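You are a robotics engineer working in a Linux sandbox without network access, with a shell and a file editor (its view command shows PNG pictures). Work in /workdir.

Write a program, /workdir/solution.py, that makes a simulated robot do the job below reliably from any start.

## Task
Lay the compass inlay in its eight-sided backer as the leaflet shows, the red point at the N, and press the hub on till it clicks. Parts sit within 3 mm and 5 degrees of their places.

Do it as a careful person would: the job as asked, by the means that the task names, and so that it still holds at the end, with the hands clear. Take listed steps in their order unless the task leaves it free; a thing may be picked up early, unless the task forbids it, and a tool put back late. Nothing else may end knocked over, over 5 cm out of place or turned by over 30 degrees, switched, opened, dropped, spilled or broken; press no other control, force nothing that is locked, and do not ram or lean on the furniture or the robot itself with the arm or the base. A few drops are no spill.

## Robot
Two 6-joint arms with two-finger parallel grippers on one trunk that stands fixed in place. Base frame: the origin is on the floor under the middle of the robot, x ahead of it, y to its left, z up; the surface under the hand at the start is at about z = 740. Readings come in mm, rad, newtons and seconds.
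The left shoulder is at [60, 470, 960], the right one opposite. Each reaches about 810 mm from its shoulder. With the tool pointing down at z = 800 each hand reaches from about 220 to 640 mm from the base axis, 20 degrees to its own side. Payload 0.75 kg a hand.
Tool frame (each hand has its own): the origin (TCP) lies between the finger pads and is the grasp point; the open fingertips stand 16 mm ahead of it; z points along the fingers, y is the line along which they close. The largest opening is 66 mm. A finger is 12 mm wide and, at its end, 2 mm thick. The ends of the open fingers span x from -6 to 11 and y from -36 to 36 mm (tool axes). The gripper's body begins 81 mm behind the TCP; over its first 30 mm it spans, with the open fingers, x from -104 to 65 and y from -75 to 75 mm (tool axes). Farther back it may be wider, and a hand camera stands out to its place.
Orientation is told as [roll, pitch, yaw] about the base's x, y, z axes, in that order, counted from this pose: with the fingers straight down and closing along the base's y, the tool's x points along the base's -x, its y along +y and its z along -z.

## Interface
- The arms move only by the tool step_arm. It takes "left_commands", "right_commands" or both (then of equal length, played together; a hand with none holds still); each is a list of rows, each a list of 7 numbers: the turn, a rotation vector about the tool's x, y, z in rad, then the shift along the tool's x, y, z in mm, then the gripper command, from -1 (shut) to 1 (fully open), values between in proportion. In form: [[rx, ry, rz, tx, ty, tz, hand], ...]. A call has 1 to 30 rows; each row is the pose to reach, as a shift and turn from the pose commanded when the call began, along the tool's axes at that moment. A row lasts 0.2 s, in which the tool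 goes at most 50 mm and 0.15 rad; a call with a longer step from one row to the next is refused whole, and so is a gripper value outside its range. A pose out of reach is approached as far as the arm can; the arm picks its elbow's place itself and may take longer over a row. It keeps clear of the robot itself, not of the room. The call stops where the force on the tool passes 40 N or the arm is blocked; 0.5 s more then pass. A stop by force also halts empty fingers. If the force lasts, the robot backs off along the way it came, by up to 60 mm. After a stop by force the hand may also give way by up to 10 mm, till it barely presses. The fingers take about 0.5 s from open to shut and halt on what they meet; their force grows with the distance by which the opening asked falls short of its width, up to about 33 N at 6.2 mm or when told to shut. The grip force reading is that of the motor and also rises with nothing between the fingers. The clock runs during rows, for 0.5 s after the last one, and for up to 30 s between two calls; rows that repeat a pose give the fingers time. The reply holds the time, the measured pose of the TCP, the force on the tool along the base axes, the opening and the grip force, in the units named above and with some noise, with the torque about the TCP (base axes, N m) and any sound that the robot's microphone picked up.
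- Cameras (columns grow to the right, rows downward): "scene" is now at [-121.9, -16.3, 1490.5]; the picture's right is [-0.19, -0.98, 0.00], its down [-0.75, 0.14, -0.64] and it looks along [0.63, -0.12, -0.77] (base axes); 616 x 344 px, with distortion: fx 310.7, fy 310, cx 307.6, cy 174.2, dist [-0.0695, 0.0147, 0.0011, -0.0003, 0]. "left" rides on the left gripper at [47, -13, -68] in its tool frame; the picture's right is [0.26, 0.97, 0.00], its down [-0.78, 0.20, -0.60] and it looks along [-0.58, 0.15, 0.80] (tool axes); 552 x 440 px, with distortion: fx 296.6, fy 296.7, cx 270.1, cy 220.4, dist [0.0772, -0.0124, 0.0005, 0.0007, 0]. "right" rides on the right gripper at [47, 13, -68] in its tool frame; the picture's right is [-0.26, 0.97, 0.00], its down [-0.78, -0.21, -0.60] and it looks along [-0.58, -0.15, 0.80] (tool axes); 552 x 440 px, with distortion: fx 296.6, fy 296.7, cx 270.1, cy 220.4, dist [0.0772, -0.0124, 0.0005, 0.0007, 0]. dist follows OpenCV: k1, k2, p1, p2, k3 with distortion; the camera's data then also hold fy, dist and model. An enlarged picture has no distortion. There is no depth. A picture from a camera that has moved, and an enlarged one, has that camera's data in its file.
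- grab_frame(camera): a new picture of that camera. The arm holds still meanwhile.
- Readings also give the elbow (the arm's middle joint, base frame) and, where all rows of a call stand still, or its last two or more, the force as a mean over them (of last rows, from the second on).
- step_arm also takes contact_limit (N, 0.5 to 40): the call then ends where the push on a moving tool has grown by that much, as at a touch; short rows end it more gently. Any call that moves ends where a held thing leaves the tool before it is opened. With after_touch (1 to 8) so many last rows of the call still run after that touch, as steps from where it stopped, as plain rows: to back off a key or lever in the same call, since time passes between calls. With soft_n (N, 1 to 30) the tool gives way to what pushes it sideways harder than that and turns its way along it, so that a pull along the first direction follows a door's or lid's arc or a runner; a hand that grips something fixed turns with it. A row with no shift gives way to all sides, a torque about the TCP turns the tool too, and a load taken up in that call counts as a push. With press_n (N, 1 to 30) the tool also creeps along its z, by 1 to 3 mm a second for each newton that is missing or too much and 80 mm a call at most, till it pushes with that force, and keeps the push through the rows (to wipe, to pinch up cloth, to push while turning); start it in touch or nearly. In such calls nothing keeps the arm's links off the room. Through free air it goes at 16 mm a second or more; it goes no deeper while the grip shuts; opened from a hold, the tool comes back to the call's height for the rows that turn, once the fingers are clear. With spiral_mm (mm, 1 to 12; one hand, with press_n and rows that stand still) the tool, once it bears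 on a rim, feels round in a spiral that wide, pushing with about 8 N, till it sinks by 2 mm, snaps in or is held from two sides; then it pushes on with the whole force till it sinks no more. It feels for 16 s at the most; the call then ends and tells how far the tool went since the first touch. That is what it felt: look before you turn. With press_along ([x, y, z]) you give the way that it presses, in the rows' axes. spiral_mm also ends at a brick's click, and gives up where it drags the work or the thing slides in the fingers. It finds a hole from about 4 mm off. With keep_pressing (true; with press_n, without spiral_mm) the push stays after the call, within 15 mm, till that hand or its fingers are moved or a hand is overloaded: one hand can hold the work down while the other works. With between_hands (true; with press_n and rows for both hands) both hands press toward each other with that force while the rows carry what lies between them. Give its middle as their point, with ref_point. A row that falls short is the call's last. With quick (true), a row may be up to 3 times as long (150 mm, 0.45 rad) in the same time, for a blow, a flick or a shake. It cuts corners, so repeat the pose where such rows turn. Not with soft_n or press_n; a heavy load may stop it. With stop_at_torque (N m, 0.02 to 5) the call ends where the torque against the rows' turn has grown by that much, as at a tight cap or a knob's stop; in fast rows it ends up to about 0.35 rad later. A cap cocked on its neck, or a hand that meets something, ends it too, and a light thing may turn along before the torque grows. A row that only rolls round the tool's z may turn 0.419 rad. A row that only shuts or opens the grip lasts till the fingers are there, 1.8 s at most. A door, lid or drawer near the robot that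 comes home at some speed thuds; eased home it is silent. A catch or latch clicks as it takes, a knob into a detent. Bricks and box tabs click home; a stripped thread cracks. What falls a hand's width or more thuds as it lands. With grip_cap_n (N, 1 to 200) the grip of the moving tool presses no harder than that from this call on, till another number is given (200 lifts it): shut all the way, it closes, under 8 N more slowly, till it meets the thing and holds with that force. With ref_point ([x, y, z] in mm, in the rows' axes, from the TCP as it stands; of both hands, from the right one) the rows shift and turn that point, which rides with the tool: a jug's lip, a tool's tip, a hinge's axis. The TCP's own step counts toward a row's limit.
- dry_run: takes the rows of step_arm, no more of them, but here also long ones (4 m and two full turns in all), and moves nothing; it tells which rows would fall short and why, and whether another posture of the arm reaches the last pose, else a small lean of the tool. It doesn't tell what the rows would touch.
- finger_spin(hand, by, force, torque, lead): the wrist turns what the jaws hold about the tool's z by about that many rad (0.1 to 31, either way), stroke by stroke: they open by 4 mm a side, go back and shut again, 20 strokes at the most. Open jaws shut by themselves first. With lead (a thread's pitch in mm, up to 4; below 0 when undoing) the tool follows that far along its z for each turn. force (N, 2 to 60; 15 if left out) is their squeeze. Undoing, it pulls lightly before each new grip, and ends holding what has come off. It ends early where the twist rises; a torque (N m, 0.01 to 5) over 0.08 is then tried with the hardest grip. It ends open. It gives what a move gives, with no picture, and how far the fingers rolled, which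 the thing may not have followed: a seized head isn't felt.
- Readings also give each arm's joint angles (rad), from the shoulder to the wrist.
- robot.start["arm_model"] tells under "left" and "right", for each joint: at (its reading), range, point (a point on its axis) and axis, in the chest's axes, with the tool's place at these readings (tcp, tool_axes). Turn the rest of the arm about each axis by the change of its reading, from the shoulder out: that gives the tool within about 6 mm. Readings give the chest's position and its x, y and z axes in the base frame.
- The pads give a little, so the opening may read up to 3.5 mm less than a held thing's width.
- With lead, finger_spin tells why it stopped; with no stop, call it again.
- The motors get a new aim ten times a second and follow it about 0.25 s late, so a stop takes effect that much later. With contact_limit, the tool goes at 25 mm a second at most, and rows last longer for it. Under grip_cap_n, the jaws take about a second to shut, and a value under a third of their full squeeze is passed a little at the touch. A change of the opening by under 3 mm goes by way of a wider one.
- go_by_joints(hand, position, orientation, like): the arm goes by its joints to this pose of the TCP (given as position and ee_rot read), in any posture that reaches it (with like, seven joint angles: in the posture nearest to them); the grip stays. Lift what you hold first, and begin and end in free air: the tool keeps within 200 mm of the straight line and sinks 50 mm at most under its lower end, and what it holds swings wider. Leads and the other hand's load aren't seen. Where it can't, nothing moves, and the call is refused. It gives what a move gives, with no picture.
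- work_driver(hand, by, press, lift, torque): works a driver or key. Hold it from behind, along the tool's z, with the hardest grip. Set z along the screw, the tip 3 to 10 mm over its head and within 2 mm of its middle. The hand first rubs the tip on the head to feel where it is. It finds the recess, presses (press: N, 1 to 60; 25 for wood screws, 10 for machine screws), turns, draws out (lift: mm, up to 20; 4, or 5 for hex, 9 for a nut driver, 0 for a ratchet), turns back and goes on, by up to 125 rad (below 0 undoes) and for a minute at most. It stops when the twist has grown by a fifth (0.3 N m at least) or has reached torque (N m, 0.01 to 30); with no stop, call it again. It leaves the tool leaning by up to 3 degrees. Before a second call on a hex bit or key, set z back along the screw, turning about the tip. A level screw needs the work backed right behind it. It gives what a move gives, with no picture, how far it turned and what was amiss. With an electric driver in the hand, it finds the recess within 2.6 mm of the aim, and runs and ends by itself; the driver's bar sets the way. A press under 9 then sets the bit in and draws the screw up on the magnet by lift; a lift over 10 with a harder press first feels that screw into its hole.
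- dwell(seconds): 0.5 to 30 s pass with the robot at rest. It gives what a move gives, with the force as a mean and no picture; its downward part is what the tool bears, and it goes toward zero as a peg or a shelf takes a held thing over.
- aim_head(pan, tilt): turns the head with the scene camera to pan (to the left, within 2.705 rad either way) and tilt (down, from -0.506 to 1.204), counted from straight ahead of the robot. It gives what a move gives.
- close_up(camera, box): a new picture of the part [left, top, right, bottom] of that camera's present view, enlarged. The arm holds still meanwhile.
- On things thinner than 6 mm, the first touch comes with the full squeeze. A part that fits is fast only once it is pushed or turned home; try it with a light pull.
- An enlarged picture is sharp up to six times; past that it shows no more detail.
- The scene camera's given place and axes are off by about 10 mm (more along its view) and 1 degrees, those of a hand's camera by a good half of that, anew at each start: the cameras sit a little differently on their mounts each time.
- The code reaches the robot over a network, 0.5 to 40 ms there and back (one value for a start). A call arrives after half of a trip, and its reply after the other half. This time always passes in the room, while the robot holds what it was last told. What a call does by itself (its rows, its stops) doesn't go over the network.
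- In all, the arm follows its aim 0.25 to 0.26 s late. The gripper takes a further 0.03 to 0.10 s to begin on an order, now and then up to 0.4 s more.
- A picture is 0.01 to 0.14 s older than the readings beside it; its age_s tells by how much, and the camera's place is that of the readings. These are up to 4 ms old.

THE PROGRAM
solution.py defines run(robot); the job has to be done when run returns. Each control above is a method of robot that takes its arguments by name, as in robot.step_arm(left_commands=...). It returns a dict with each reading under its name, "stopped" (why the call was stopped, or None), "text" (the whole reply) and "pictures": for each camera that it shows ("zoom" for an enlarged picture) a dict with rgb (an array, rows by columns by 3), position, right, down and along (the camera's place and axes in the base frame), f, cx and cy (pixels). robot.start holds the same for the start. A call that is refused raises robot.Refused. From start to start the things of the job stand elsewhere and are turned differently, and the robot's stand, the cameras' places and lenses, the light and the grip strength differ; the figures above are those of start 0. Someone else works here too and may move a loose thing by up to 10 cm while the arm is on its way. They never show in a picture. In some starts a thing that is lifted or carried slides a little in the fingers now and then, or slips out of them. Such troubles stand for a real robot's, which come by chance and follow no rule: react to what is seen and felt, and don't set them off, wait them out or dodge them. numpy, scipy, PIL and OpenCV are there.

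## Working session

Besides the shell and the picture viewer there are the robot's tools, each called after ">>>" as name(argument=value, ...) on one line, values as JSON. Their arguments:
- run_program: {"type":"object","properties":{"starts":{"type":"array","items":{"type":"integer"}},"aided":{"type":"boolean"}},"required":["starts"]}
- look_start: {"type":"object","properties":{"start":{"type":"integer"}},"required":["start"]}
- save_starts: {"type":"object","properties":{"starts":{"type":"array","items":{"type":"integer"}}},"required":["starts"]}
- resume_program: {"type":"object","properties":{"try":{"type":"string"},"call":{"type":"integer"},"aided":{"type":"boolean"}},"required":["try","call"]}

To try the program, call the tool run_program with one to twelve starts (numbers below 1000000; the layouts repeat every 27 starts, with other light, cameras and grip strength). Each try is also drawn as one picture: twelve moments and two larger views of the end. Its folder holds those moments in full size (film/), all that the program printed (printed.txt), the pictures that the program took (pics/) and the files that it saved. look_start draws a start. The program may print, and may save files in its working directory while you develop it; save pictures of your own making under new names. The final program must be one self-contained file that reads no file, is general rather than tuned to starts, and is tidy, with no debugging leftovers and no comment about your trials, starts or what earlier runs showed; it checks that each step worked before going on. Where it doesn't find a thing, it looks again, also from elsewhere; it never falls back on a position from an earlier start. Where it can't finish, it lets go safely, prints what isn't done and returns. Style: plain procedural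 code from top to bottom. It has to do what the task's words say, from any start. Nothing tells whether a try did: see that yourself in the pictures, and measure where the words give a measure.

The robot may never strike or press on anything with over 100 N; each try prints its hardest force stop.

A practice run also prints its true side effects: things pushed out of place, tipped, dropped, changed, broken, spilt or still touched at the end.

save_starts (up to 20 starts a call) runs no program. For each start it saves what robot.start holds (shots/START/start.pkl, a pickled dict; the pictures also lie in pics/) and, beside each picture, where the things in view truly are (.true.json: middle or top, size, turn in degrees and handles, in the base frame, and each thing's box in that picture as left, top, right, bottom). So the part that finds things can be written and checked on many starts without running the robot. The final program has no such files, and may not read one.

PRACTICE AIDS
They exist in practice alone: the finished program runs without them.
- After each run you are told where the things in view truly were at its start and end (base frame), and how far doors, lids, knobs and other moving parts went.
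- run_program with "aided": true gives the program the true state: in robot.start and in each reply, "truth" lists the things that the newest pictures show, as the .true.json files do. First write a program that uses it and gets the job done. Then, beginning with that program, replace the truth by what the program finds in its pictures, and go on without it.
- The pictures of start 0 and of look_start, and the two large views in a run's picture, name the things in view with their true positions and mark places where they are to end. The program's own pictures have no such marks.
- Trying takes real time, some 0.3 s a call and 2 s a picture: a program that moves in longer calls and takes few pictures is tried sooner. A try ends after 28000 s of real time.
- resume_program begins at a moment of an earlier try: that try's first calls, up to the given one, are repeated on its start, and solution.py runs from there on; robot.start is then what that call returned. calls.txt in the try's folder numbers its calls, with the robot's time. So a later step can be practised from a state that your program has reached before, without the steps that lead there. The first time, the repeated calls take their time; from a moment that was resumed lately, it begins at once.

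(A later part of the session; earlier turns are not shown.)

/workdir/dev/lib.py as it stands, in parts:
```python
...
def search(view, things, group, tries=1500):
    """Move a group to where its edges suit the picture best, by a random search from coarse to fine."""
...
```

```bash
cd /workdir; cat > dev/t_skew.py <<'E'
import sys,re,glob
for f in sorted(glob.glob(f'runs/{sys.argv[1]}_start*/log.txt')):
    T=open(f).read().split('TRIAL')[1:];print(f)
    for t in T:
        g=lambda p:(re.search(p,t) or [0,'-'])[1]
        print(t.split('\n')[0][:12].ljust(12),re.sub(' +',' ',' '.join(['ln',g(r'lean \[(.*?)\]'),'w',g(r'  w (\S+) of'),'F',g(r'gripF (\S+)'),g(r'held (True|False)'),g(r'chg (\[.*?\])'),g(r'RESULT (True|False)'),g(r'TROUBLE \w+\((.{50})')])))
E
python3 dev/t_skew.py 042
```

```text
runs/042_start32/log.txt
 0 force 8 s ln -35. 14.7 w 34.1 F 6.8 True [ 0.3 -0.6 34.6 5.9 8.7 -0. ] True -
 1 force 5 s ln -42. 8.9 w 33.9 F 6.3 True [ 3.1 -1.1 -17.3 5.7 -2.5 1.5] True -
 2 force 8 s ln -35. -9.8 w 32.5 F 7.2 False [ 0. 0. -0. 0. 0. 0.] True -
 3 force 5 s ln -35. 9.8 w 27.1 F 5.5 False [-0. -0. 0. 0. -0. 0.] True -
 4 force 8 s ln 35. 9.8 w - F - - - - 'stopped in row 7 (left hand): the held thing left
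 5 force 5 s ln -35. -14.7 w 26.5 F 5.6 True [ 1.3 1.3 35.2 -8. 0.2 2.8] True -
 6 force 8 s ln -35. -9.8 w 32.4 F 7.3 True [-2.7 -1.8 21.4 8.9 5.9 2. ] True -
 7 force 5 s ln 35. -14.7 w - F - - - - 'stopped in row 3 (left hand): the held thing left
 8 force 8 s ln -42. -8.9 w 26.6 F 6.4 True [ 0.5 0.1 36.7 -6.7 0.1 -0. ] True -
 9 force 5 s ln -35. 9.8 w - F - - - - -
 10 force 8  ln 35. -9.8 w 32.3 F 7.1 True [-0.3 -0.5 33.7 11.2 14.5 0.1] True -
 11 force 5  ln -35. 9.8 w 33.2 F 3.7 True [ 0.1 -1.3 39.3 2. 7.1 0.4] True -
 12 force 8  ln 35. 14.7 w 32.0 F 8.0 True [-15.2 0.4 -33.8 1. -12.9 6.7] True -
 13 force 5  ln 35. -14.7 w 32.6 F 4.3 True [ 1.3 0.3 37.3 3.8 9.5 7.2] True -
 14 force 8  ln 35. 14.7 w - F - - - - 'stopped in row 4 (left hand): the held thing left
 15 force 5  ln 35. -9.8 w 33.0 F 6.3 True [ 1.2 0.4 32.9 6.1 8.5 0.1] True -
 16 force 8  ln 35. 14.7 w 34.3 F 7.9 True [-5.4 -4. 20.9 9.3 2.5 -1.1] True -
 17 force 5  ln 35. -9.8 w 34.0 F 3.7 True [ 0. 0.1 32.9 4.3 5.5 0.1] True -
 18 force 8  ln -35. -9.8 w 33.5 F 8.7 True [ 4.9 1.3 20.2 3.9 4.3 -0.9] True -
 19 force 5  ln -35. 9.8 w - F - False [-0. 0. -0. -0. -0. 0.] - 'stopped in row 4 (left hand): the held thing left
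 21 force 5  ln 35. -14.7 w - F - - - - 'stopped in row 7 (left hand): the held thing left
 22 force 8  ln -35. 9.8 w - F - False [-0. 0. 0. -0. 0. -0.] - 'stopped in row 4 (left hand): the held thing left
 24 force 8  ln 35. 14.7 w - F - - - - 'stopped in row 4 (left hand): the held thing left
 25 force 5  ln 35. -9.8 w 32.6 F 3.1 True [-0.2 -0.3 35.9 6.9 9.4 0.4] True -
 26 force 20 ln -35. 14.7 w 23.0 F 32.7 False [-0. -0. 0. 0. -0. -0.] True -
 27 force 8  ln -35. 9.8 w 33.7 F 5.0 True [-0.6 0.2 37.2 1.5 5.7 -0.1] True -
 28 force 5  ln -35. 14.7 w 32.5 F 7.0 True [ 10. -0.2 -27.2 9.1 -6.4 2.7] True -
 29 force 20 ln 35. -9.8 w 20.6 F 33.0 False [ 0. -0. 0. 0. 0. 0.] True -
 30 force 8  ln -35. -9.8 w 33.8 F 7.5 True [ -0. 0.6 -31.7 6. -7.4 -0.4] True -
 31 force 5  ln -35. 14.7 w 33.2 F 4.4 True [ 0.6 0.1 35.5 6.4 9.8 0.2] True -
 32 force 20 ln -35. -9.8 w 26.6 F 33.2 True [ 1.7 3.6 44.2 -5.4 3.5 5.8] True -
 33 force 8  ln 35. -14.7 w 26.1 F 7.5 True [-3.2 0.4 49.5 -7.5 -2. 0.4] True -
 34 force 5  ln 35. -9.8 w - F - False [ 0. -0. 0. -0. -0. 0.] - 'stopped in row 4 (left hand): the held thing left
 36 force 8  ln -35. -9.8 w - F - - - - 'stopped in row 5 (left hand): the held thing left
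 37 force 5  ln 35. 9.8 w 26.0 F 4.0 True [ 2.5 0.5 35.9 -6.5 0.7 -0.2] True -
 38 force 20 ln 35. 14.7 w 31.4 F 32.7 True [-12. -2.9 28. 8.5 5.8 3.5] True -
 39 force 8  ln -35. 9.8 w 33.1 F 5.9 True [ 0.4 -0.1 31.8 7.2 8.6 0.1] True -
 40 force 5  ln 35. 9.8 w 33.9 F 6.2 True [-0.9 -1.6 20.9 5.1 3.2 0.5] True -
 41 force 20 ln -42. 8.9 w 26.3 F 33.2 False [-0. -0. 0. 0. 0. 0.] True -
 42 force 8  ln 35. -14.7 w 24.9 F 7.4 True [ -0.6 0.3 -36.8 -8.9 1. 0.8] True -
 43 force 5  ln -42. -8.9 w 27.6 F 4.4 True [ 0.9 0.1 37.2 -3.7 2.5 -0.1] True -
 44 force 20 ln 35. 14.7 w 23.0 F 33.1 True [ 5.6 2.6 35. -10.7 -1. 1.6] True -
 45 force 8  ln -42. 8.9 w 33.5 F 7.7 True [ 1.6 -0. -19.3 7.4 -4.5 1. ] True -
 46 force 5  ln -42. 8.9 w 33.6 F 7.3 True [ 2.2 -0. -19.7 6. -3.3 1.1] True -
 47 force 20 ln -35. -9.8 w 20.3 F 32.3 False [ 0. 0. 0. -0. 0. 0.] True -
runs/042_start5/log.txt
 0 force 8 s ln -42. -8.9 w 17.8 F 6.4 True [ 1.5 -1.5 -49.5 -6.8 12.2 0.8] True -
 1 force 5 s ln 35. -14.7 w 33.5 F 5.0 True [ -1.6 -0.2 -25. 6.7 -6.7 0.3] True -
 2 force 8 s ln -35. -9.8 w - F - - - - 'stopped in row 7 (left hand): the held thing left
 3 force 5 s ln 35. -14.7 w - F - False [-0. 0. 0. -0. -0. -0.] - 'stopped in row 4 (left hand): the held thing left
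 5 force 5 s ln 35. -9.8 w 34.8 F 4.3 True [-0.7 -0.2 34. 3.9 7.4 -0.3] True -
 6 force 8 s ln -35. 14.7 w - F - - - - 'stopped in row 4 (left hand): the held thing left
 7 force 5 s ln -35. -9.8 w 34.7 F 3.7 True [ 3.3 1.4 18.1 2.6 2.2 -0.8] True -
 8 force 8 s ln 35. -14.7 w - F - - - - 'stopped in row 4 (left hand): the held thing left
 9 force 5 s ln 35. -14.7 w 25.6 F 5.5 True [ -2.2 0.6 -34.2 -8.3 0.4 0.9] True -
 10 force 8  ln -35. 14.7 w - F - - - - 'stopped in row 4 (left hand): the held thing left
 11 force 5  ln 35. -9.8 w 27.2 F 5.2 True [-3.9 -2.4 47. -4.1 1.1 -0.6] True -
 12 force 8  ln 35. 14.7 w 26.8 F 7.4 True [ 1.7 0.6 34.6 -6.5 0.5 0.9] True -
 13 force 5  ln 35. -14.7 w 33.0 F 4.2 True [ 0.6 -0.6 34.9 7.7 11.6 -1. ] True -
 14 force 8  ln 35. 9.8 w 33.3 F 8.0 True [-1.8 -1.3 19.5 6.9 4.2 -0. ] True -
 15 force 5  ln 35. 14.7 w 33.3 F 3.8 True [-2.9 -1.4 26.3 8.5 7.5 1.1] True -
 16 force 8  ln 35. 14.7 w 20.8 F 7.1 False [-0. -0. 0. 0. -0. 0.] True -
 17 force 5  ln 35. 14.7 w 25.7 F 3.6 True [ 2. 0.4 34.7 -7.2 -0. 0.5] True -
 18 force 8  ln 35. -9.8 w 25.7 F 7.3 True [ -0.7 -0.5 -35.1 -6. -0.9 0.4] True -
 19 force 5  ln 35. 9.8 w 27.2 F 4.3 True [ 0.2 -0.5 36. -4.4 1.1 -0.6] True -
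 20 force 8  ln -35. -14.7 w 23.5 F 6.9 True [ 6.6 3.2 41.2 -11.6 -1. 2.3] True -
 21 force 5  ln 35. 14.7 w 33.4 F 4.3 True [ 0.1 -0.1 26.7 8. 7.7 -0.5] True -
 22 force 8  ln 35. -9.8 w 34.9 F 7.3 True [ -3.7 0.9 -17.5 3.6 -3.2 -0.7] True -
 23 force 5  ln -42. -8.9 w 34.6 F 5.4 True [-1.4 -0.6 15. 5.7 2.1 1. ] True -
 24 force 8  ln 35. -14.7 w 25.4 F 8.1 True [ -2.7 1.5 -33.8 -8.8 0.2 1.4] True -
 25 force 5  ln -35. 14.7 w 29.6 F 4.1 False [ 0. -0. -0. 0. 0. 0.] True -
 26 force 20 ln -35. -9.8 w 33.2 F 20.4 True [-5. -3.6 18.2 5. 1.5 2.9] True -
 27 force 8  ln 35. 9.8 w 25.1 F 6.3 True [ 2.5 -1.2 -48.3 -9.4 3.3 -0.4] True -
 28 force 5  ln -35. 9.8 w - F - False [ 0. -0. 0. 0. -0. 0.] - 'stopped in row 4 (left hand): the held thing left
 30 force 8  ln -35. -14.7 w - F - - - - 'stopped in row 4 (left hand): the held thing left
 31 force 5  ln -42. 8.9 w 33.0 F 4.6 True [ -5.4 1. -21.4 3.1 -3.7 -0.8] True -
 32 force 20 ln -35. 14.7 w 21.9 F 20.2 False [0. 0. 0. 0. 0. 0.] True -
 33 force 8  ln 35. 14.7 w 26.5 F 7.8 True [ 2.9 1. 34.5 -5.9 1.4 0.4] True -
 34 force 5  ln -35. -9.8 w 34.1 F 4.8 True [-2.7 -1.8 18.9 6. 3. 1.7] True -
 35 force 20 ln -35. 9.8 w 33.9 F 20.5 True [ 3.7 -2. -16.1 4.6 -1.2 2.4] True -
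 36 force 8  ln 35. -14.7 w 33.5 F 6.3 True [ -2. 1. -25.7 3.4 -6.4 4.9] True -
 37 force 5  ln -35. 14.7 w 26.3 F 3.6 True [ -1.8 0.8 -33.4 -8. 1. 1.4] True -
 38 force 20 ln 35. -14.7 w 32.1 F 19.9 True [ 0.5 -0.6 35.3 8.9 13. 0.2] True -
 39 force 8  ln 35. -9.8 w 27.0 F 7.6 True [ -0.3 -0. -37.2 -4.9 -1.6 0.4] True -
 40 force 5  ln 35. 14.7 w 26.8 F 3.9 True [ 0.4 -0.6 35.6 -6.8 0.2 0.2] True -
 41 force 20 ln -35. 9.8 w 34.0 F 18.4 True [ -2. 0.9 -17.3 4.5 -2.9 0.3] True -
 42 force 8  ln -35. 9.8 w 33.1 F 7.1 True [ 3. -0.4 -20.7 6.8 -4.2 1.9] True -
 43 force 5  ln 35. 9.8 w 34.2 F 4.1 True [-5.8 -2.6 17.8 5.8 0.7 0.4] True -
 44 force 20 ln -35. -9.8 w 25.4 F 20.1 True [ 0.7 0.2 37. -7.3 -0.6 0.2] True -
 45 force 8  ln -35. 9.8 w 33.7 F 6.9 True [ -6. 3.2 -16.8 2.3 -2.9 -1.8] True -
 46 force 5  ln 35. -14.7 w - F - False [ 0. 0. 0. 0. 0. -0.] - 'stopped in row 3 (left hand): the held thing left
```

```bash
cd /workdir && wc -l src/*.py && cat dev/mk.sh dev/final.sh && ls dev runs | head -120
```

```text
  244 src/a_geometry.py
  204 src/b_vision.py
  208 src/c_arm.py
  231 src/d_survey.py
  136 src/e_hand.py
  163 src/f_world.py
  217 src/g_handling.py
  281 src/h_job.py
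 1684 total
cd /workdir/src && cat [a-y]_*.py > ../dev/lib.py
if [ -n "$1" ]; then cat ../dev/lib.py ../dev/tail.py ../dev/$1.py > ../solution.py; fi
cd /workdir && sh dev/mk.sh && python3 - <<'P'
import re
s=open('dev/lib.py').read()
s=s.replace('def note(*args):\n    pass\n\n\n','')
s=re.sub(r'^ *note\(.*\n','',s,flags=re.M).rstrip()+'\n'
assert 'note(' not in s
compile(s,'s','exec');open('solution.py','w').write(s)
P
dev:
__pycache__
a.txt
an11.py
an7.py
b.txt
base.py
cal1.py
cal2.pkl
cal2.py
cal3.pkl
cal3.py
cal4.py
cal5.py
chg.py
dbg.py
final.sh
hubcases.pkl
kin0.py
lay.py
lib.py
lib_old.py
main0.py
main1.py
main2.py
main_push.py
main_push2.py
main_skew.py
main_stand.py
main_stand2.py
main_tumble.py
mk.sh
mont.py
skew.py
stat.py
sub.py
sum.sh
t1.py
t_cal.py
t_cal2.py
t_cal3.py
t_far.py
t_far2.py
t_fb.py
t_fb2.py
t_h2.py
t_h3.py
t_h5.py
t_hand.py
t_held.py
t_hub.py
t_hub2.py
t_hub3.py
t_hub4.py
t_look.py
t_look2.py
t_look3.py
t_mc.py
t_model.py
t_mount.py
t_picks.py
t_push.py
t_sag.py
t_seated.py
t_skew.py
t_stand.py
t_survey.py
tail.py
vis0.py

runs:
002_start1
003_start0
004_start0
005_start0
006_start0
007_start0
008_start0
008_start3
008_start4
009_start0
010_start0
011_start0
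012_start0
012_start1
012_start2
012_start3
012_start4
012_start5
012_start6
012_start7
012_start8
012_start9
013_start1
014_start1
015_start1
016_start1
017_start1
018_start0
018_start1
018_start2
019_start0
019_start2
019_start3
019_start5
020_start0
020_start2
020_start3
020_start5
021_start0
021_start2
021_start3
021_start5
021_start6
021_start7
022_start11
022_start16
022_start17
022_start18
022_start5
```

```bash
cd /workdir && cat src/g_handling.py
```

```text
# ---------------------------------------------------------------- picking up and putting down
def slice_of(kind, stance, along):
    """The points of a piece in this stance that lie beside a finger so far along it."""
    points = carry(stances(kind)[stance], edge_points(kind))
    return points[abs(points[:, 0] - along) < 6]


def new_grasp(kind, stance, along, height, turn, pitch=0.0, roll=0.0):
    """The tool's pose in a piece's frame, with the fingertips so far along it and so high, the width there and the span to open over."""
    across = slice_of(kind, stance, along)[:, 1]
    tool = level(along, (across.min() + across.max()) / 2, height, turn) @ pose((0, pitch, 0)) @ pose((roll, 0, 0))
    return {"tool": inv(stances(kind)[stance]) @ tool @ DOWN @ shifted(*-FINGERTIP), "width": np.ptp(across), "span": np.ptp(across),
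            "force": FIRM}


def seat_grasps(kind):
    """The grasps from straight above that leave the fingers room beside the seated pieces, the best first."""
    if kind == "hub":
        return [new_grasp(kind, 0, 0, HUB_SIDE - 6.5, turn) for turn in np.arange(8) * np.pi / 4]
    alongs, depth = {"short": ((1, 1), 7.5), "brown": ((15, -15), 10)}.get(kind, ((0, 0), 10))
    return [new_grasp(kind, 0, along, HEIGHT - depth, turn) for along, turn in zip(alongs, (0, np.pi))]


@functools.lru_cache(maxsize=None)
def all_grasps(kind, stance):
    """Grasps that are good enough to carry a piece to another spot, as (cost, grasp), the best first."""
    alongs = {"hub": (0,), "short": (0, -11, 11, 22)}.get(kind, (0, -18, 18, -34, 34) if kind in BORDERS else (0, -11, 11, 22, 36))
    turns = [(turn, 0) for turn in range(0, 360, 30)] if (kind, stance) == ("hub", 0) else itertools.product((0, 180), (0, -18, 18, -33, 33, -48, 48))
    grasps, frame = [], stances(kind)[stance]
    for along, (turn, skew), pitch, roll in itertools.product(alongs, turns, range(-49, 50, 7), range(-36, 37, 6)):
        grasp, top = new_grasp(kind, stance, along, 0, *np.radians([turn + skew, pitch, roll])), min(slice_of(kind, stance, along)[:, 2].max(), HUB_SIDE)
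        grasp["span"] = (grasp["width"] + 10 * np.sin(np.radians(abs(skew)))) / np.cos(np.radians(skew))
        opened, shut = (carry(frame @ grasp["tool"], np.reshape(finger_rings(width, 0), (8, 3)))[:, 2] for width in (grasp["span"] + 13, grasp["width"]))
        height = max(3.5 - opened.min(), top - 12 - shut.max())
        if grasp["span"] < 58 and height + max(shut[:4].min(), shut[4:].min()) < top - 5:
            cost = abs(along) / 3 + abs(skew) / 1.5 + abs(pitch) / 3 + (pitch / 14) ** 2 + abs(roll) * 0.8 + (roll / 6) ** 2
            grasps.append((cost, dict(grasp, tool=inv(frame) @ shifted(0, 0, height) @ frame @ grasp["tool"])))
            if (pitch, roll) == (0, 0):     # the same by the upper edge alone, for where something lies close
                grasps.append((cost + 8, dict(grasp, tool=inv(frame) @ shifted(0, 0, top - 5) @ frame @ grasp["tool"])))
    return sorted(grasps, key=lambda pair: pair[0])


def whim(world):
    """A chance amount that grows with the troubles, so that what went wrong isn't tried the same way again."""
    return RANDOM.uniform(0, 6 * max(0, world["troubles"] - 1))


def room_to_grasp(arm, heights, where, grasp):
    """The opening with which the arm can take this grasp on a piece that lies there, or None."""
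    tool = where @ grasp["tool"]
    if margin_of(joints_for(arm["side"], tool)) > -0.5:
        opening = next((opening for opening in np.minimum(np.round(grasp["span"]) + (22, 17, 13, 9, 7), 66) if hand_fits(arm, heights, tool, opening)), None)
        if opening and reaches(arm, tool, shifted(0, 0, CLEAR + 5) @ tool):
            return opening
    return None


def any_grasp(world, arm, piece):
    """The arm's best way to pick a piece up, as (cost, grasp, opening), or None."""
    heights, best = heights_round(world, piece), None
    for cost, grasp in all_grasps(piece["kind"], stance_of(piece)):
        if best and cost >= best[0]:
            break
        opening = room_to_grasp(arm, heights, piece["pose"], grasp)
        if opening:
            crowding = max(0, 15 - hand_room(world, piece["pose"] @ grasp["tool"]))
            cost += crowding + (grasp["span"] + 22 - opening) / 2 + whim(world)
            best = (cost, grasp, opening) if crowding < 40 and (not best or cost < best[0]) else best
    return best


def seat_of(world, place):
    """The pose in which a piece sits at this place."""
    _, eighths, distance = PLACES[place]
    return world["things"][0]["pose"] @ level(0, 0, FLOOR, eighths * np.pi / 4) @ shifted(distance, 0, 0)


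def entry_poses(kind):
    """A piece's way into its pocket, in the frame of its seat: tilted, one end first, along the pocket and down."""
    if kind == "hub":
        return [shifted(0, 0, height) for height in (34, 14, 2)]
    pivot, tilt, start = {"brown": (BORDER[1][0], 0.16, -3), "orange": (BORDER[0][0], -0.11, 7),
                          "short": (SHORT[2][0], 0.13, -6)}.get(kind, (LONG[2][0], 0.10, -7))
    push = 4 * np.sign(pivot)
    return [shifted(pivot + slide, 0, height) @ pose((0, angle, 0)) @ shifted(-pivot, 0, 0)
            for slide, height, angle in ((start, 28, tilt), (start, 9, tilt), (start, 0.5, tilt), (push, 0, tilt), (push, -1.5, 0), (0, -4, 0))]


def grasps_for(world, place):
    """The seat grasps with which the left hand reaches this place."""
    kind, seat = PLACES[place][0], seat_of(world, place)
    return [grasp for grasp in seat_grasps(kind)
            if reaches(world["arms"]["left"], *[seat @ step @ grasp["tool"] for step in entry_poses(kind)], margin=0.02)]


def seat_grasp(world, heights, where, grasps):
    """The first of these grasps that the left hand can take on a piece that lies there, with its opening, or None."""
    for grasp in grasps:
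        opening = room_to_grasp(world["arms"]["left"], heights, where, grasp)
        if opening and hand_room(world, where @ grasp["tool"]) > 8:
            return grasp, opening
    return None


def drawn_back(tool):
    """The pose that takes a leaning hand's fingers sideways off a piece."""
    return shifted(*-28 * unit(tool[:2, 2]), 9) @ tool


def find_spot(world, arm, grasps):
    """A free spot for the held piece, off the backer's way, where the left hand can take one of the grasps, if any are given."""
    piece = arm["held"]
    heights, stance, base = heights_round(world, piece), stances(piece["kind"])[stance_of(piece)], base_of(piece)
    outline = carry(stance, edge_points(piece["kind"]))[::5]
    opening = round(arm["width"]) + 16
    if stance_of(piece):    # tilted so far that it falls on its next face, and with room for that
        outline, stance = np.vstack([outline + (0, y, 0) for y in (0, 20, 40)]), pose((-0.9, 0, 0)) @ stance
        stance, opening = shifted(0, 0, -carry(stance, edge_points(piece["kind"]))[:, 2].min()) @ stance, opening - 10
    room, spots = room_map((heights > 0) | ~world["bare"] | world["way"]), []
    for x, y in itertools.product(np.arange(264, 700, 14), np.arange(-560, 600, 14)):
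        outs = [np.hypot(x - SHOULDER[0], y - SHOULDER[1] * SIDES[side]) for side in {arm["side"], "left" if grasps else arm["side"]}]
        if 270 < min(outs) and max(outs) < 680 and room[cells([(x, y)])][0] > 22:
            strain = sum(max(0, out - 530) for out in outs) / 4 + norm(base[:2, 3] - (x, y)) / 25 + whim(world)
            for yaw in np.arange(16) * np.pi / 8:
                spot = level(x, y, TABLE, yaw)
                gap = room[cells(carry(spot, outline))].min()
                if gap > 9:
                    spots.append((strain + max(0, 28 - gap) + abs(wrap(yaw - yaw_of(base))), spot @ stance))
    for _, spot in sorted(spots, key=lambda pair: pair[0]):
        tool = spot @ inv(arm["grip"])
        if (margin_of(joints_for(arm["side"], tool)) > -0.3 and hand_room(world, tool) > 15
                and carry(tool, hand_points(opening))[:, 0].min() > STAND + 10 and hand_fits(arm, heights, shifted(0, 0, 4) @ tool, opening)
                and reaches(arm, tool, shifted(0, 0, CLEAR + 5) @ tool, drawn_back(tool) if stance_of(piece) else tool, margin=0.05)
                and (not grasps or seat_grasp(world, heights, spot, grasps))):
            return spot
    return None


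def miss_of(arm, target):
    """From the fingertips to where they should be."""
    return carry(target, FINGERTIP) - carry(tool_of(arm), FINGERTIP)


def pick_up(world, arm, piece, grasp, opening):
    take_turn(world, arm)
    arm["opening"] = opening
    piece["misses"] += 1
    height = max(CLEAR, corners_of(piece)[:, 2].max() - TABLE + 18) + min(50, 4 * whim(world))
    for _ in range(2):
        travel(arm, lifted(arm, piece["pose"] @ grasp["tool"], height))
        if not sees(look(world, arm), piece):
            raise RuntimeError(f"the {piece['kind']} piece isn't where it was")
        target = piece["pose"] @ grasp["tool"]
        if norm(miss_of(arm, target)[:2]) < 10:
            break
    glide(arm, shifted(0, 0, 25) @ target, target)
    miss = miss_of(arm, target)
    note("miss", miss)
    if -9 < miss[2] < -2:
        glide(arm, shifted(0, 0, miss[2]) @ target)
        note("miss", miss_of(arm, target))
    if abs(miss_of(arm, target) - (0, 0, 1)).max() > 6:
        raise RuntimeError(f"the fingers don't get down beside the {piece['kind']} piece")
    set_fingers(arm, 0, grasp["force"])
    piece["doubt"] = 4.0
    if arm["width"] < 0.5 * grasp["width"]:
        raise RuntimeError(f"the fingers missed the {piece['kind']} piece")
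    piece.update(hidden=False, misses=0)
    arm["held"], arm["taken from"], arm["grip"] = piece, piece["pose"], inv(tool_of(arm)) @ piece["pose"]
    arm["grip"][1, 3] = inv(grasp["tool"])[1, 3]
    lift_clear(arm, max(CLEAR, lowest_point(arm, tool_of(arm)) - TABLE + 20))


def let_go(arm, extra):
    """Open the fingers by so much."""
    arm["held"].update(pose=tool_of(arm) @ arm["grip"], doubt=3.0)
    arm["held"] = None
    set_fingers(arm, min(66, arm["width"] + extra))


def put_down(world, arm, grasps=()):
    """Lay the held piece on a free spot, else back where it came from. One that isn't upright is laid over by a quarter turn."""
    piece = arm["held"]
    spots = (find_spot(world, arm, wanted) for wanted in ([grasps, ()] if grasps and stance_of(piece) == 0 else [()]))
    spot = next((spot for spot in spots if spot is not None), arm["taken from"])
    note("put", spot[:2, 3], np.degrees(yaw_of(spot)), spot is arm["taken from"])
    target, tipped = spot @ inv(arm["grip"]), stance_of(piece) > 0 and spot is not arm["taken from"]
    travel(arm, lifted(arm, target, 30))
    glide(arm, shifted(0, 0, 8) @ target, shifted(0, 0, -1.5) @ target, pace=6)
    note("miss", miss_of(arm, target))
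    if miss_of(arm, target)[2] < -9 and world["troubles"] < 3:
        raise RuntimeError("something lies on the spot")
    let_go(arm, 6 if tipped else 14)
    piece["pose"] = spot if spot is arm["taken from"] else flattened(piece)
    if tipped:
        glide(arm, drawn_back(target), pace=3)
        world["stale"] = True
    lift_clear(arm, CLEAR + 10)
    if spot is arm["taken from"]:
        raise RuntimeError(f"there is no free spot for the {piece['kind']} piece")


def move_aside(world, wanted, grasps=()):
    """Carry a piece to a free spot with whichever hand takes it best; if none can, carry off a piece that hems it in."""
    for piece in sorted(loose_in(world), key=lambda piece: norm((piece["pose"] - wanted["pose"])[:3, 3])):
        ways = [(any_grasp(world, arm, piece), arm) for arm in world["arms"].values()
                if norm((piece["pose"] - wanted["pose"])[:3, 3]) < 90
                and np.hypot(*(piece["pose"][:3, 3] - SHOULDER * (1, SIDES[arm["side"]], 1))[:2]) < 820]
        ways = [(way[0] + 3 * (arm["side"] == "right"), arm, way[1:]) for way, arm in ways if way]
        if ways:
            _, arm, way = min(ways, key=lambda choice: choice[0])
            pick_up(world, arm, piece, *way)
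            look(world, arm)
            return put_down(world, arm, grasps if piece is wanted else ())
    raise RuntimeError(f"no hand can take the {wanted['kind']} piece")
```

```bash
cd /workdir && cat src/h_job.py
```

```text
# ---------------------------------------------------------------- moving the backer
def choose_station(world):
    """Where the left hand reaches all of the backer from straight above: on the bare table, and best straight off a side."""
    backer, room = world["things"][0]["pose"], room_map(~world["bare"])
    rim, choices = raised(polygon(RIM), 0), []
    for x, y in itertools.product(np.arange(STAND + RIM + 48, 500, 4), np.arange(100, 300, 4)):
        way = np.array([x, y]) - backer[:2, 3]
        if 400 < np.hypot(x - SHOULDER[0], y - SHOULDER[1]) < 436 and room[cells(carry(level(x, y, 0, yaw_of(backer)), rim))].min() > 10:
            aslant = abs(wrap(8 * (np.arctan2(way[1], way[0]) - yaw_of(backer))) / 8)
            choices.append((norm(way) * (1 + 1.2 * aslant), x, y))
    if not choices:
        raise RuntimeError("there is no room for the backer within reach")
    return np.array(min(choices)[1:])


def lower_to_rim(world, grasp, opening):
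    """Bring the left hand down to this pose in the backer's frame, and give that pose."""
    arm, backer = world["arms"]["left"], world["things"][0]
    take_turn(world, arm)
    arm["opening"] = opening
    travel(arm, lifted(arm, backer["pose"] @ grasp, CLEAR + 10))
    if not sees(look(world, arm), backer):
        raise RuntimeError("the backer isn't where it was")
    target = backer["pose"] @ grasp
    glide(arm, shifted(0, 0, 25) @ target, target, pace=6)
    if norm(miss_of(arm, target)) > 4:
        raise RuntimeError("the fingers don't get down at the backer's rim")
    world["stale"] = True
    return target


def side_towards(backer, way, eighths):
    """Of these sides, the one that faces this way best, as a turn of the backer's frame."""
    return max((level(0, 0, 0, k * np.pi / 4) for k in eighths), key=lambda turn: (backer["pose"] @ turn)[:3, 0] @ way)


def draw_backer(world, goal):
    """Take the backer by its rim, at the empty side that faces the goal best, and draw it over the table."""
    arm, backer = world["arms"]["left"], world["things"][0]
    way = np.r_[goal - backer["pose"][:2, 3], 0]
    side = side_towards(backer, way, [PLACES[place][1] for place in empty_places(world) if PLACES[place][0] in BORDERS])
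    for lean in (0, 0.08, 0.16, 0.24, 0.32, 0.4):
        grasps = [side @ pose((0, lean, 0), ((CHANNEL[1] + RIM) / 2, 0, FLOOR + 0.5 - 4 * lean)) @ level(0, 0, 0, turn) @ DOWN @ shifted(*-FINGERTIP)
                  for turn in (np.pi / 2, -np.pi / 2)]
        grasp = min(grasps, key=lambda tool: abs(joints_to(arm, backer["pose"] @ tool)[5]))
        if reaches(arm, backer["pose"] @ grasp, shifted(0, 0, CLEAR) @ backer["pose"] @ grasp):
            break
    target = lower_to_rim(world, grasp, 26)
    set_fingers(arm, 0)
    glide(arm, *[shifted(*(way * share + 16 * unit(way) - (0, 0, 6))) @ target for share in (0.1, 1)], pace=7)
    moved = -miss_of(arm, target) * (1, 1, 0)
    note("drawn", arm["width"], miss_of(arm, target), way)
    move_things(assembly_of(world), shifted(*moved))
    glide(arm, shifted(*moved + (0, 0, 3)) @ target, pace=4)
    note("force")
    set_fingers(arm, 24)
    lift_clear(arm)


def push_way(backer, way):
    """This way, or if it slants too much from all sides of the backer, a first leg that makes up for the slant."""
    ahead, across = (backer["pose"] @ side_towards(backer, way, range(8)))[:3, :2].T
    aside = way @ across
    return abs(aside) * ahead + aside * across if abs(aside) > 0.15 * (way @ ahead) + 18 else way


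def push_backer(world):
    """Push the backer with two fingertips towards where it stood, at the side that faces away from there."""
    arm, backer = world["arms"]["left"], world["things"][0]
    way = push_way(backer, np.r_[world["home"] - (12, 0) - backer["pose"][:2, 3], 0])
    side = side_towards(backer, way, range(8))
    ahead, across = (backer["pose"] @ side)[:3, :2].T
    slant = ahead + np.clip((way @ across) / (way @ ahead), -0.15, 0.15) * across
    world["pushes"] += 1
    target = lower_to_rim(world, side @ pose((0, -0.07, 0), (-RIM - 14, 0, 5)) @ DOWN @ shifted(*-FINGERTIP), 66)
    path = [joints_to(arm, shifted(*slant * length) @ target) for length in np.arange(0, way @ ahead + 20, 1.5)]
    for first in range(0, len(path), 12):
        if margin_of(path[first:first + 12][-1]) < -0.09 or miss_of(arm, target)[2] < -8:
            break
        follow(arm, path[first:first + 12], press_n=5)   # or the soft arm would dip, and wedge the backer against the table
        note("force")
    moved = -miss_of(arm, target) * (1, 1, 0) - 5 * ahead
    note("pushed", miss_of(arm, target), way)
    move_things(assembly_of(world), shifted(*moved))
    follow(arm, straight_path(arm, [shifted(*moved - 6 * ahead + (0, 0, 3)) @ target], 5))
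    lift_clear(arm)


def bring_backer(world):
    """Take the next step to get the backer within reach: clear its way, survey the way, draw it along."""
    backer, goal = world["things"][0]["pose"], choose_station(world)
    rims = np.vstack([carry(level(*at, 0, yaw_of(backer)), raised(polygon(RIM), 0)) for at in (backer[:2, 3], goal)])
    room = room_map(cover(empty_map(), rims, 1) > 0)
    world["way"] = room < 14
    blocking = [piece for piece in loose_in(world) if room[cells(carry(piece["pose"], edge_points(piece["kind"])))].min() < 12
                and unit(piece["pose"][:2, 3] - backer[:2, 3]) @ unit(goal - backer[:2, 3]) > -0.35]
    if blocking:
        move_aside(world, max(blocking, key=lambda piece: norm(piece["pose"][:2, 3] - goal)))
    elif not all(arm["parked"] for arm in world["arms"].values()):
        survey(world)
    else:
        draw_backer(world, goal)
        world["way"][:] = False


# ---------------------------------------------------------------- laying the pieces
def empty_places(world):
    return [place for place in range(len(PLACES)) if place not in [thing["place"] for thing in world["things"]]]


def seat_piece(world, place):
    """Set the held piece into its place."""
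    arm, kind = world["arms"]["left"], PLACES[place][0]
    entry = entry_poses(kind)
    travel(arm, seat_of(world, place) @ shifted(0, 0, 4) @ entry[0] @ inv(arm["grip"]))
    for aside in (0, 0, 1.8, -1.8, 3.5, -3.5):
        view = look(world, arm)
        if not view["holds"] or not sees(view, world["things"][0]):
            raise RuntimeError(f"the {kind} piece doesn't show over its place")
        path = [seat_of(world, place) @ step @ inv(arm["grip"]) @ shifted(aside, 0, 0) for step in entry]
        glide(arm, *path[:2], pace=5)
        note("over", arm, world, place)
        glide(arm, *path[2:], pace=2)
        note("in", arm, world, place)
        if (inv(seat_of(world, place)) @ tool_of(arm) @ arm["grip"])[2, 3] < (5.5 if kind == "hub" else 1.3):
            return
        glide(arm, path[0])
    raise RuntimeError(f"the {kind} piece doesn't go in")


def note(*args):
    pass


def press_hub(world, place):
    """Press the held hub down, harder step by step, till it clicks."""
    arm = world["arms"]["left"]
    home = seat_of(world, place) @ inv(arm["grip"])
    for depth in (4, 7, 10, 14):
        if not clicked(world):
            glide(arm, shifted(0, 0, -depth) @ home, pace=2)
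            note("in", arm, world, place)
    if not clicked(world):
        raise RuntimeError("the hub doesn't click")


def check_seat(world, piece, place):
    """Look from the side whether a piece is down in its place; note it as seated if so, else where it lies."""
    arm, border = world["arms"]["left"], piece["kind"] in BORDERS
    piece.update(pose=seat_of(world, place), place=place, detail=PLATE - FLOOR)
    world["things"][0]["doubt"], arm["opening"] = 2.0, 66.0
    sides = [piece["pose"] @ level(0, 0, 62, turn + (not border) * np.pi / 2) @ shifted(-26, 0, 0) @ DOWN @ shifted(*-FINGERTIP) for turn in (0, np.pi)]
    travel(arm, max(sides, key=lambda tool: min(margin_of(joints_to(arm, tool)), 0.1) - 0.01 * abs(joints_to(arm, tool) - arm["joints"]).max()))
    view = look(world, arm)
    seat = piece["pose"] = seat_of(world, place)
    group = new_group([piece], seat, (0.05, 0.05, 0, 0 if border else 1, border, 3))
    refine(view, world["things"], [group], (9, 6, 4, 3, 2))
    rise, share = (corners_of(piece) - carry(seat, shape_of(piece)["starts"]))[:, 2], agreement(view, world["things"], [piece])
    note("check", rise.max(), rise.min(), group["moved"][3:5], share)
    if clicked(world) if piece["kind"] == "hub" else share[0] > FITS and rise.max() < 2.4:
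        piece["pose"] = seat
        return True
    piece.update(place=None, detail=0)
    return False


def lay(world, place):
    """Seat the held piece, let go and make sure of it."""
    arm = world["arms"]["left"]
    piece = arm["held"]
    seat_piece(world, place)
    if piece["kind"] == "hub":
        press_hub(world, place)
    let_go(arm, 6.5)
    lift_clear(arm, CLEAR + 10)
    if not check_seat(world, piece, place):
        raise RuntimeError(f"the {piece['kind']} piece doesn't sit in its place")
    world["stale"] |= place >= len(PLACES) - 2


def fill_place(world, place):
    """Lay a piece in this place, or else bring one to where the left hand can take it there."""
    kind, grasps = PLACES[place][0], grasps_for(world, place)
    pieces = sorted((piece for piece in loose_in(world) if piece["kind"] == kind), key=lambda piece: norm(piece["pose"][:3, 3] - SHOULDER))
    if not pieces:
        world["lost"] = 0
        raise RuntimeError(f"no {kind} piece is found")
    for piece in pieces:
        way = seat_grasp(world, heights_round(world, piece), piece["pose"], grasps)
        if way and piece["misses"] < 2:
            pick_up(world, world["arms"]["left"], piece, *way)
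            return lay(world, place)
    return move_aside(world, pieces[world["troubles"] // 2 % len(pieces)], grasps)


# ---------------------------------------------------------------- the job
def calibrate(world, arm):
    """Find how the camera sits on the hand, and look at the kit from a few sides to learn the arm's errors."""
    robot, side, sign = world["robot"], arm["side"], SIDES[arm["side"]]
    arm["mount"] = true_mount(robot.start["pictures"][side], read_tool(robot.start, side), 66)
    take_turn(world, arm)
    for x, y, height, yaw, lean in ((440, 130, 170, -0.8, 0), (470, 130, 120, 0.6, 0), (520, 150, 100, -2.0, 0.2),
                                    (610, 260, 90, -0.4, 0.45), (450, 260, 90, 2.0, 0)):
        outward = unit(np.array([x, y]) - SHOULDER[:2]) * (1, sign)
        travel(arm, pose(lean * np.array([outward[1], -outward[0], 0]), (x, y * sign, TABLE + height)) @ level(0, 0, 0, yaw * sign) @ DOWN)
        look(world, arm)
    if len(arm["sightings"]) < 3:
        raise RuntimeError(f"the {side} hand's camera doesn't find the kit")


def next_step(world):
    """Do the next thing that there is to do; false once all is done."""
    backer, places = world["things"][0], empty_places(world)
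    unready = [arm for arm in world["arms"].values() if len(arm["sightings"]) < 3]
    strays = [piece for piece in loose_in(world) if stance_of(piece) or not lies_flat(piece) or piece["hidden"]]
    if world["stale"]:
        survey(world)
    elif unready:
        calibrate(world, unready[-1])
    elif len(missing_from(world["things"])) > world["lost"]:
        seek(world)
    elif strays:
        piece = max(strays, key=lambda piece: corners_of(piece)[:, 2].mean())
        move_aside(world, piece, grasps_for(world, places[0]) if piece["kind"] == PLACES[places[0]][0] else ())
    elif not all(grasps_for(world, place) for place in places):
        bring_backer(world)
    elif places:
        fill_place(world, places[0])
    elif norm(backer["pose"][:2, 3] - world["home"]) > 40 and world["pushes"] < 5:
        push_backer(world)
    else:
        return False
    return True


def make_safe(world):
    """After a trouble: rise, put down what a hand still holds, and leave the table to be surveyed anew."""
    world["stale"] = True
    for arm in world["arms"].values():
        if arm["parked"]:
            continue
        send(arm, [arm["aim"]] * 2)
        if arm["held"] and arm["width"] < 4:
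            arm["held"]["pose"] = tool_of(arm) @ arm["grip"]
            forget(world, arm["held"])
            arm["held"] = None
        if not arm["held"] and arm["opening"] == 0:
            set_fingers(arm, min(66, arm["width"] + 8))
        lift_clear(arm, CLEAR + 10)
        if arm["held"]:
            go_to(arm, tool_at(arm["side"], arm["joints"]))
            look(world, arm)
            put_down(world, arm)
        park(arm)


def run(robot):
    world = {"robot": robot, "things": [new_thing("backer", shifted(0, 0, TABLE))], "way": empty_map() > 0, "last seen": {},
             "head": None, "room": None, "stale": True, "troubles": 0, "lost": 0, "pushes": 0}
    world["arms"] = {side: new_arm(world, side) for side in SIDES}
    aim_head(robot, 0)
    fewest, steps, safe = len(PLACES), 0, True
    while world["troubles"] < 14:
        try:
            if not safe:
                make_safe(world)
                safe = True
            if world["troubles"] >= 10 or steps > 70:
                break
            if not next_step(world):
                print("The inlay is laid and the hub has clicked on; the backer stands",
                      round(norm(world["things"][0]["pose"][:2, 3] - world["home"])), "mm from where it stood.")
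                return
        except (RuntimeError, ValueError, cv2.error, robot.Refused) as trouble:
            print("Trouble:", str(trouble).split(";")[0])
            note("TROUBLE " + repr(trouble))
            world["troubles"], safe = world["troubles"] + 1, False
        steps += 1
        if len(empty_places(world)) < fewest:
            fewest, steps, world["troubles"] = len(empty_places(world)), 0, 0
    print("Not done:", ", ".join(PLACES[place][0] for place in empty_places(world)) or "putting the backer back")
```

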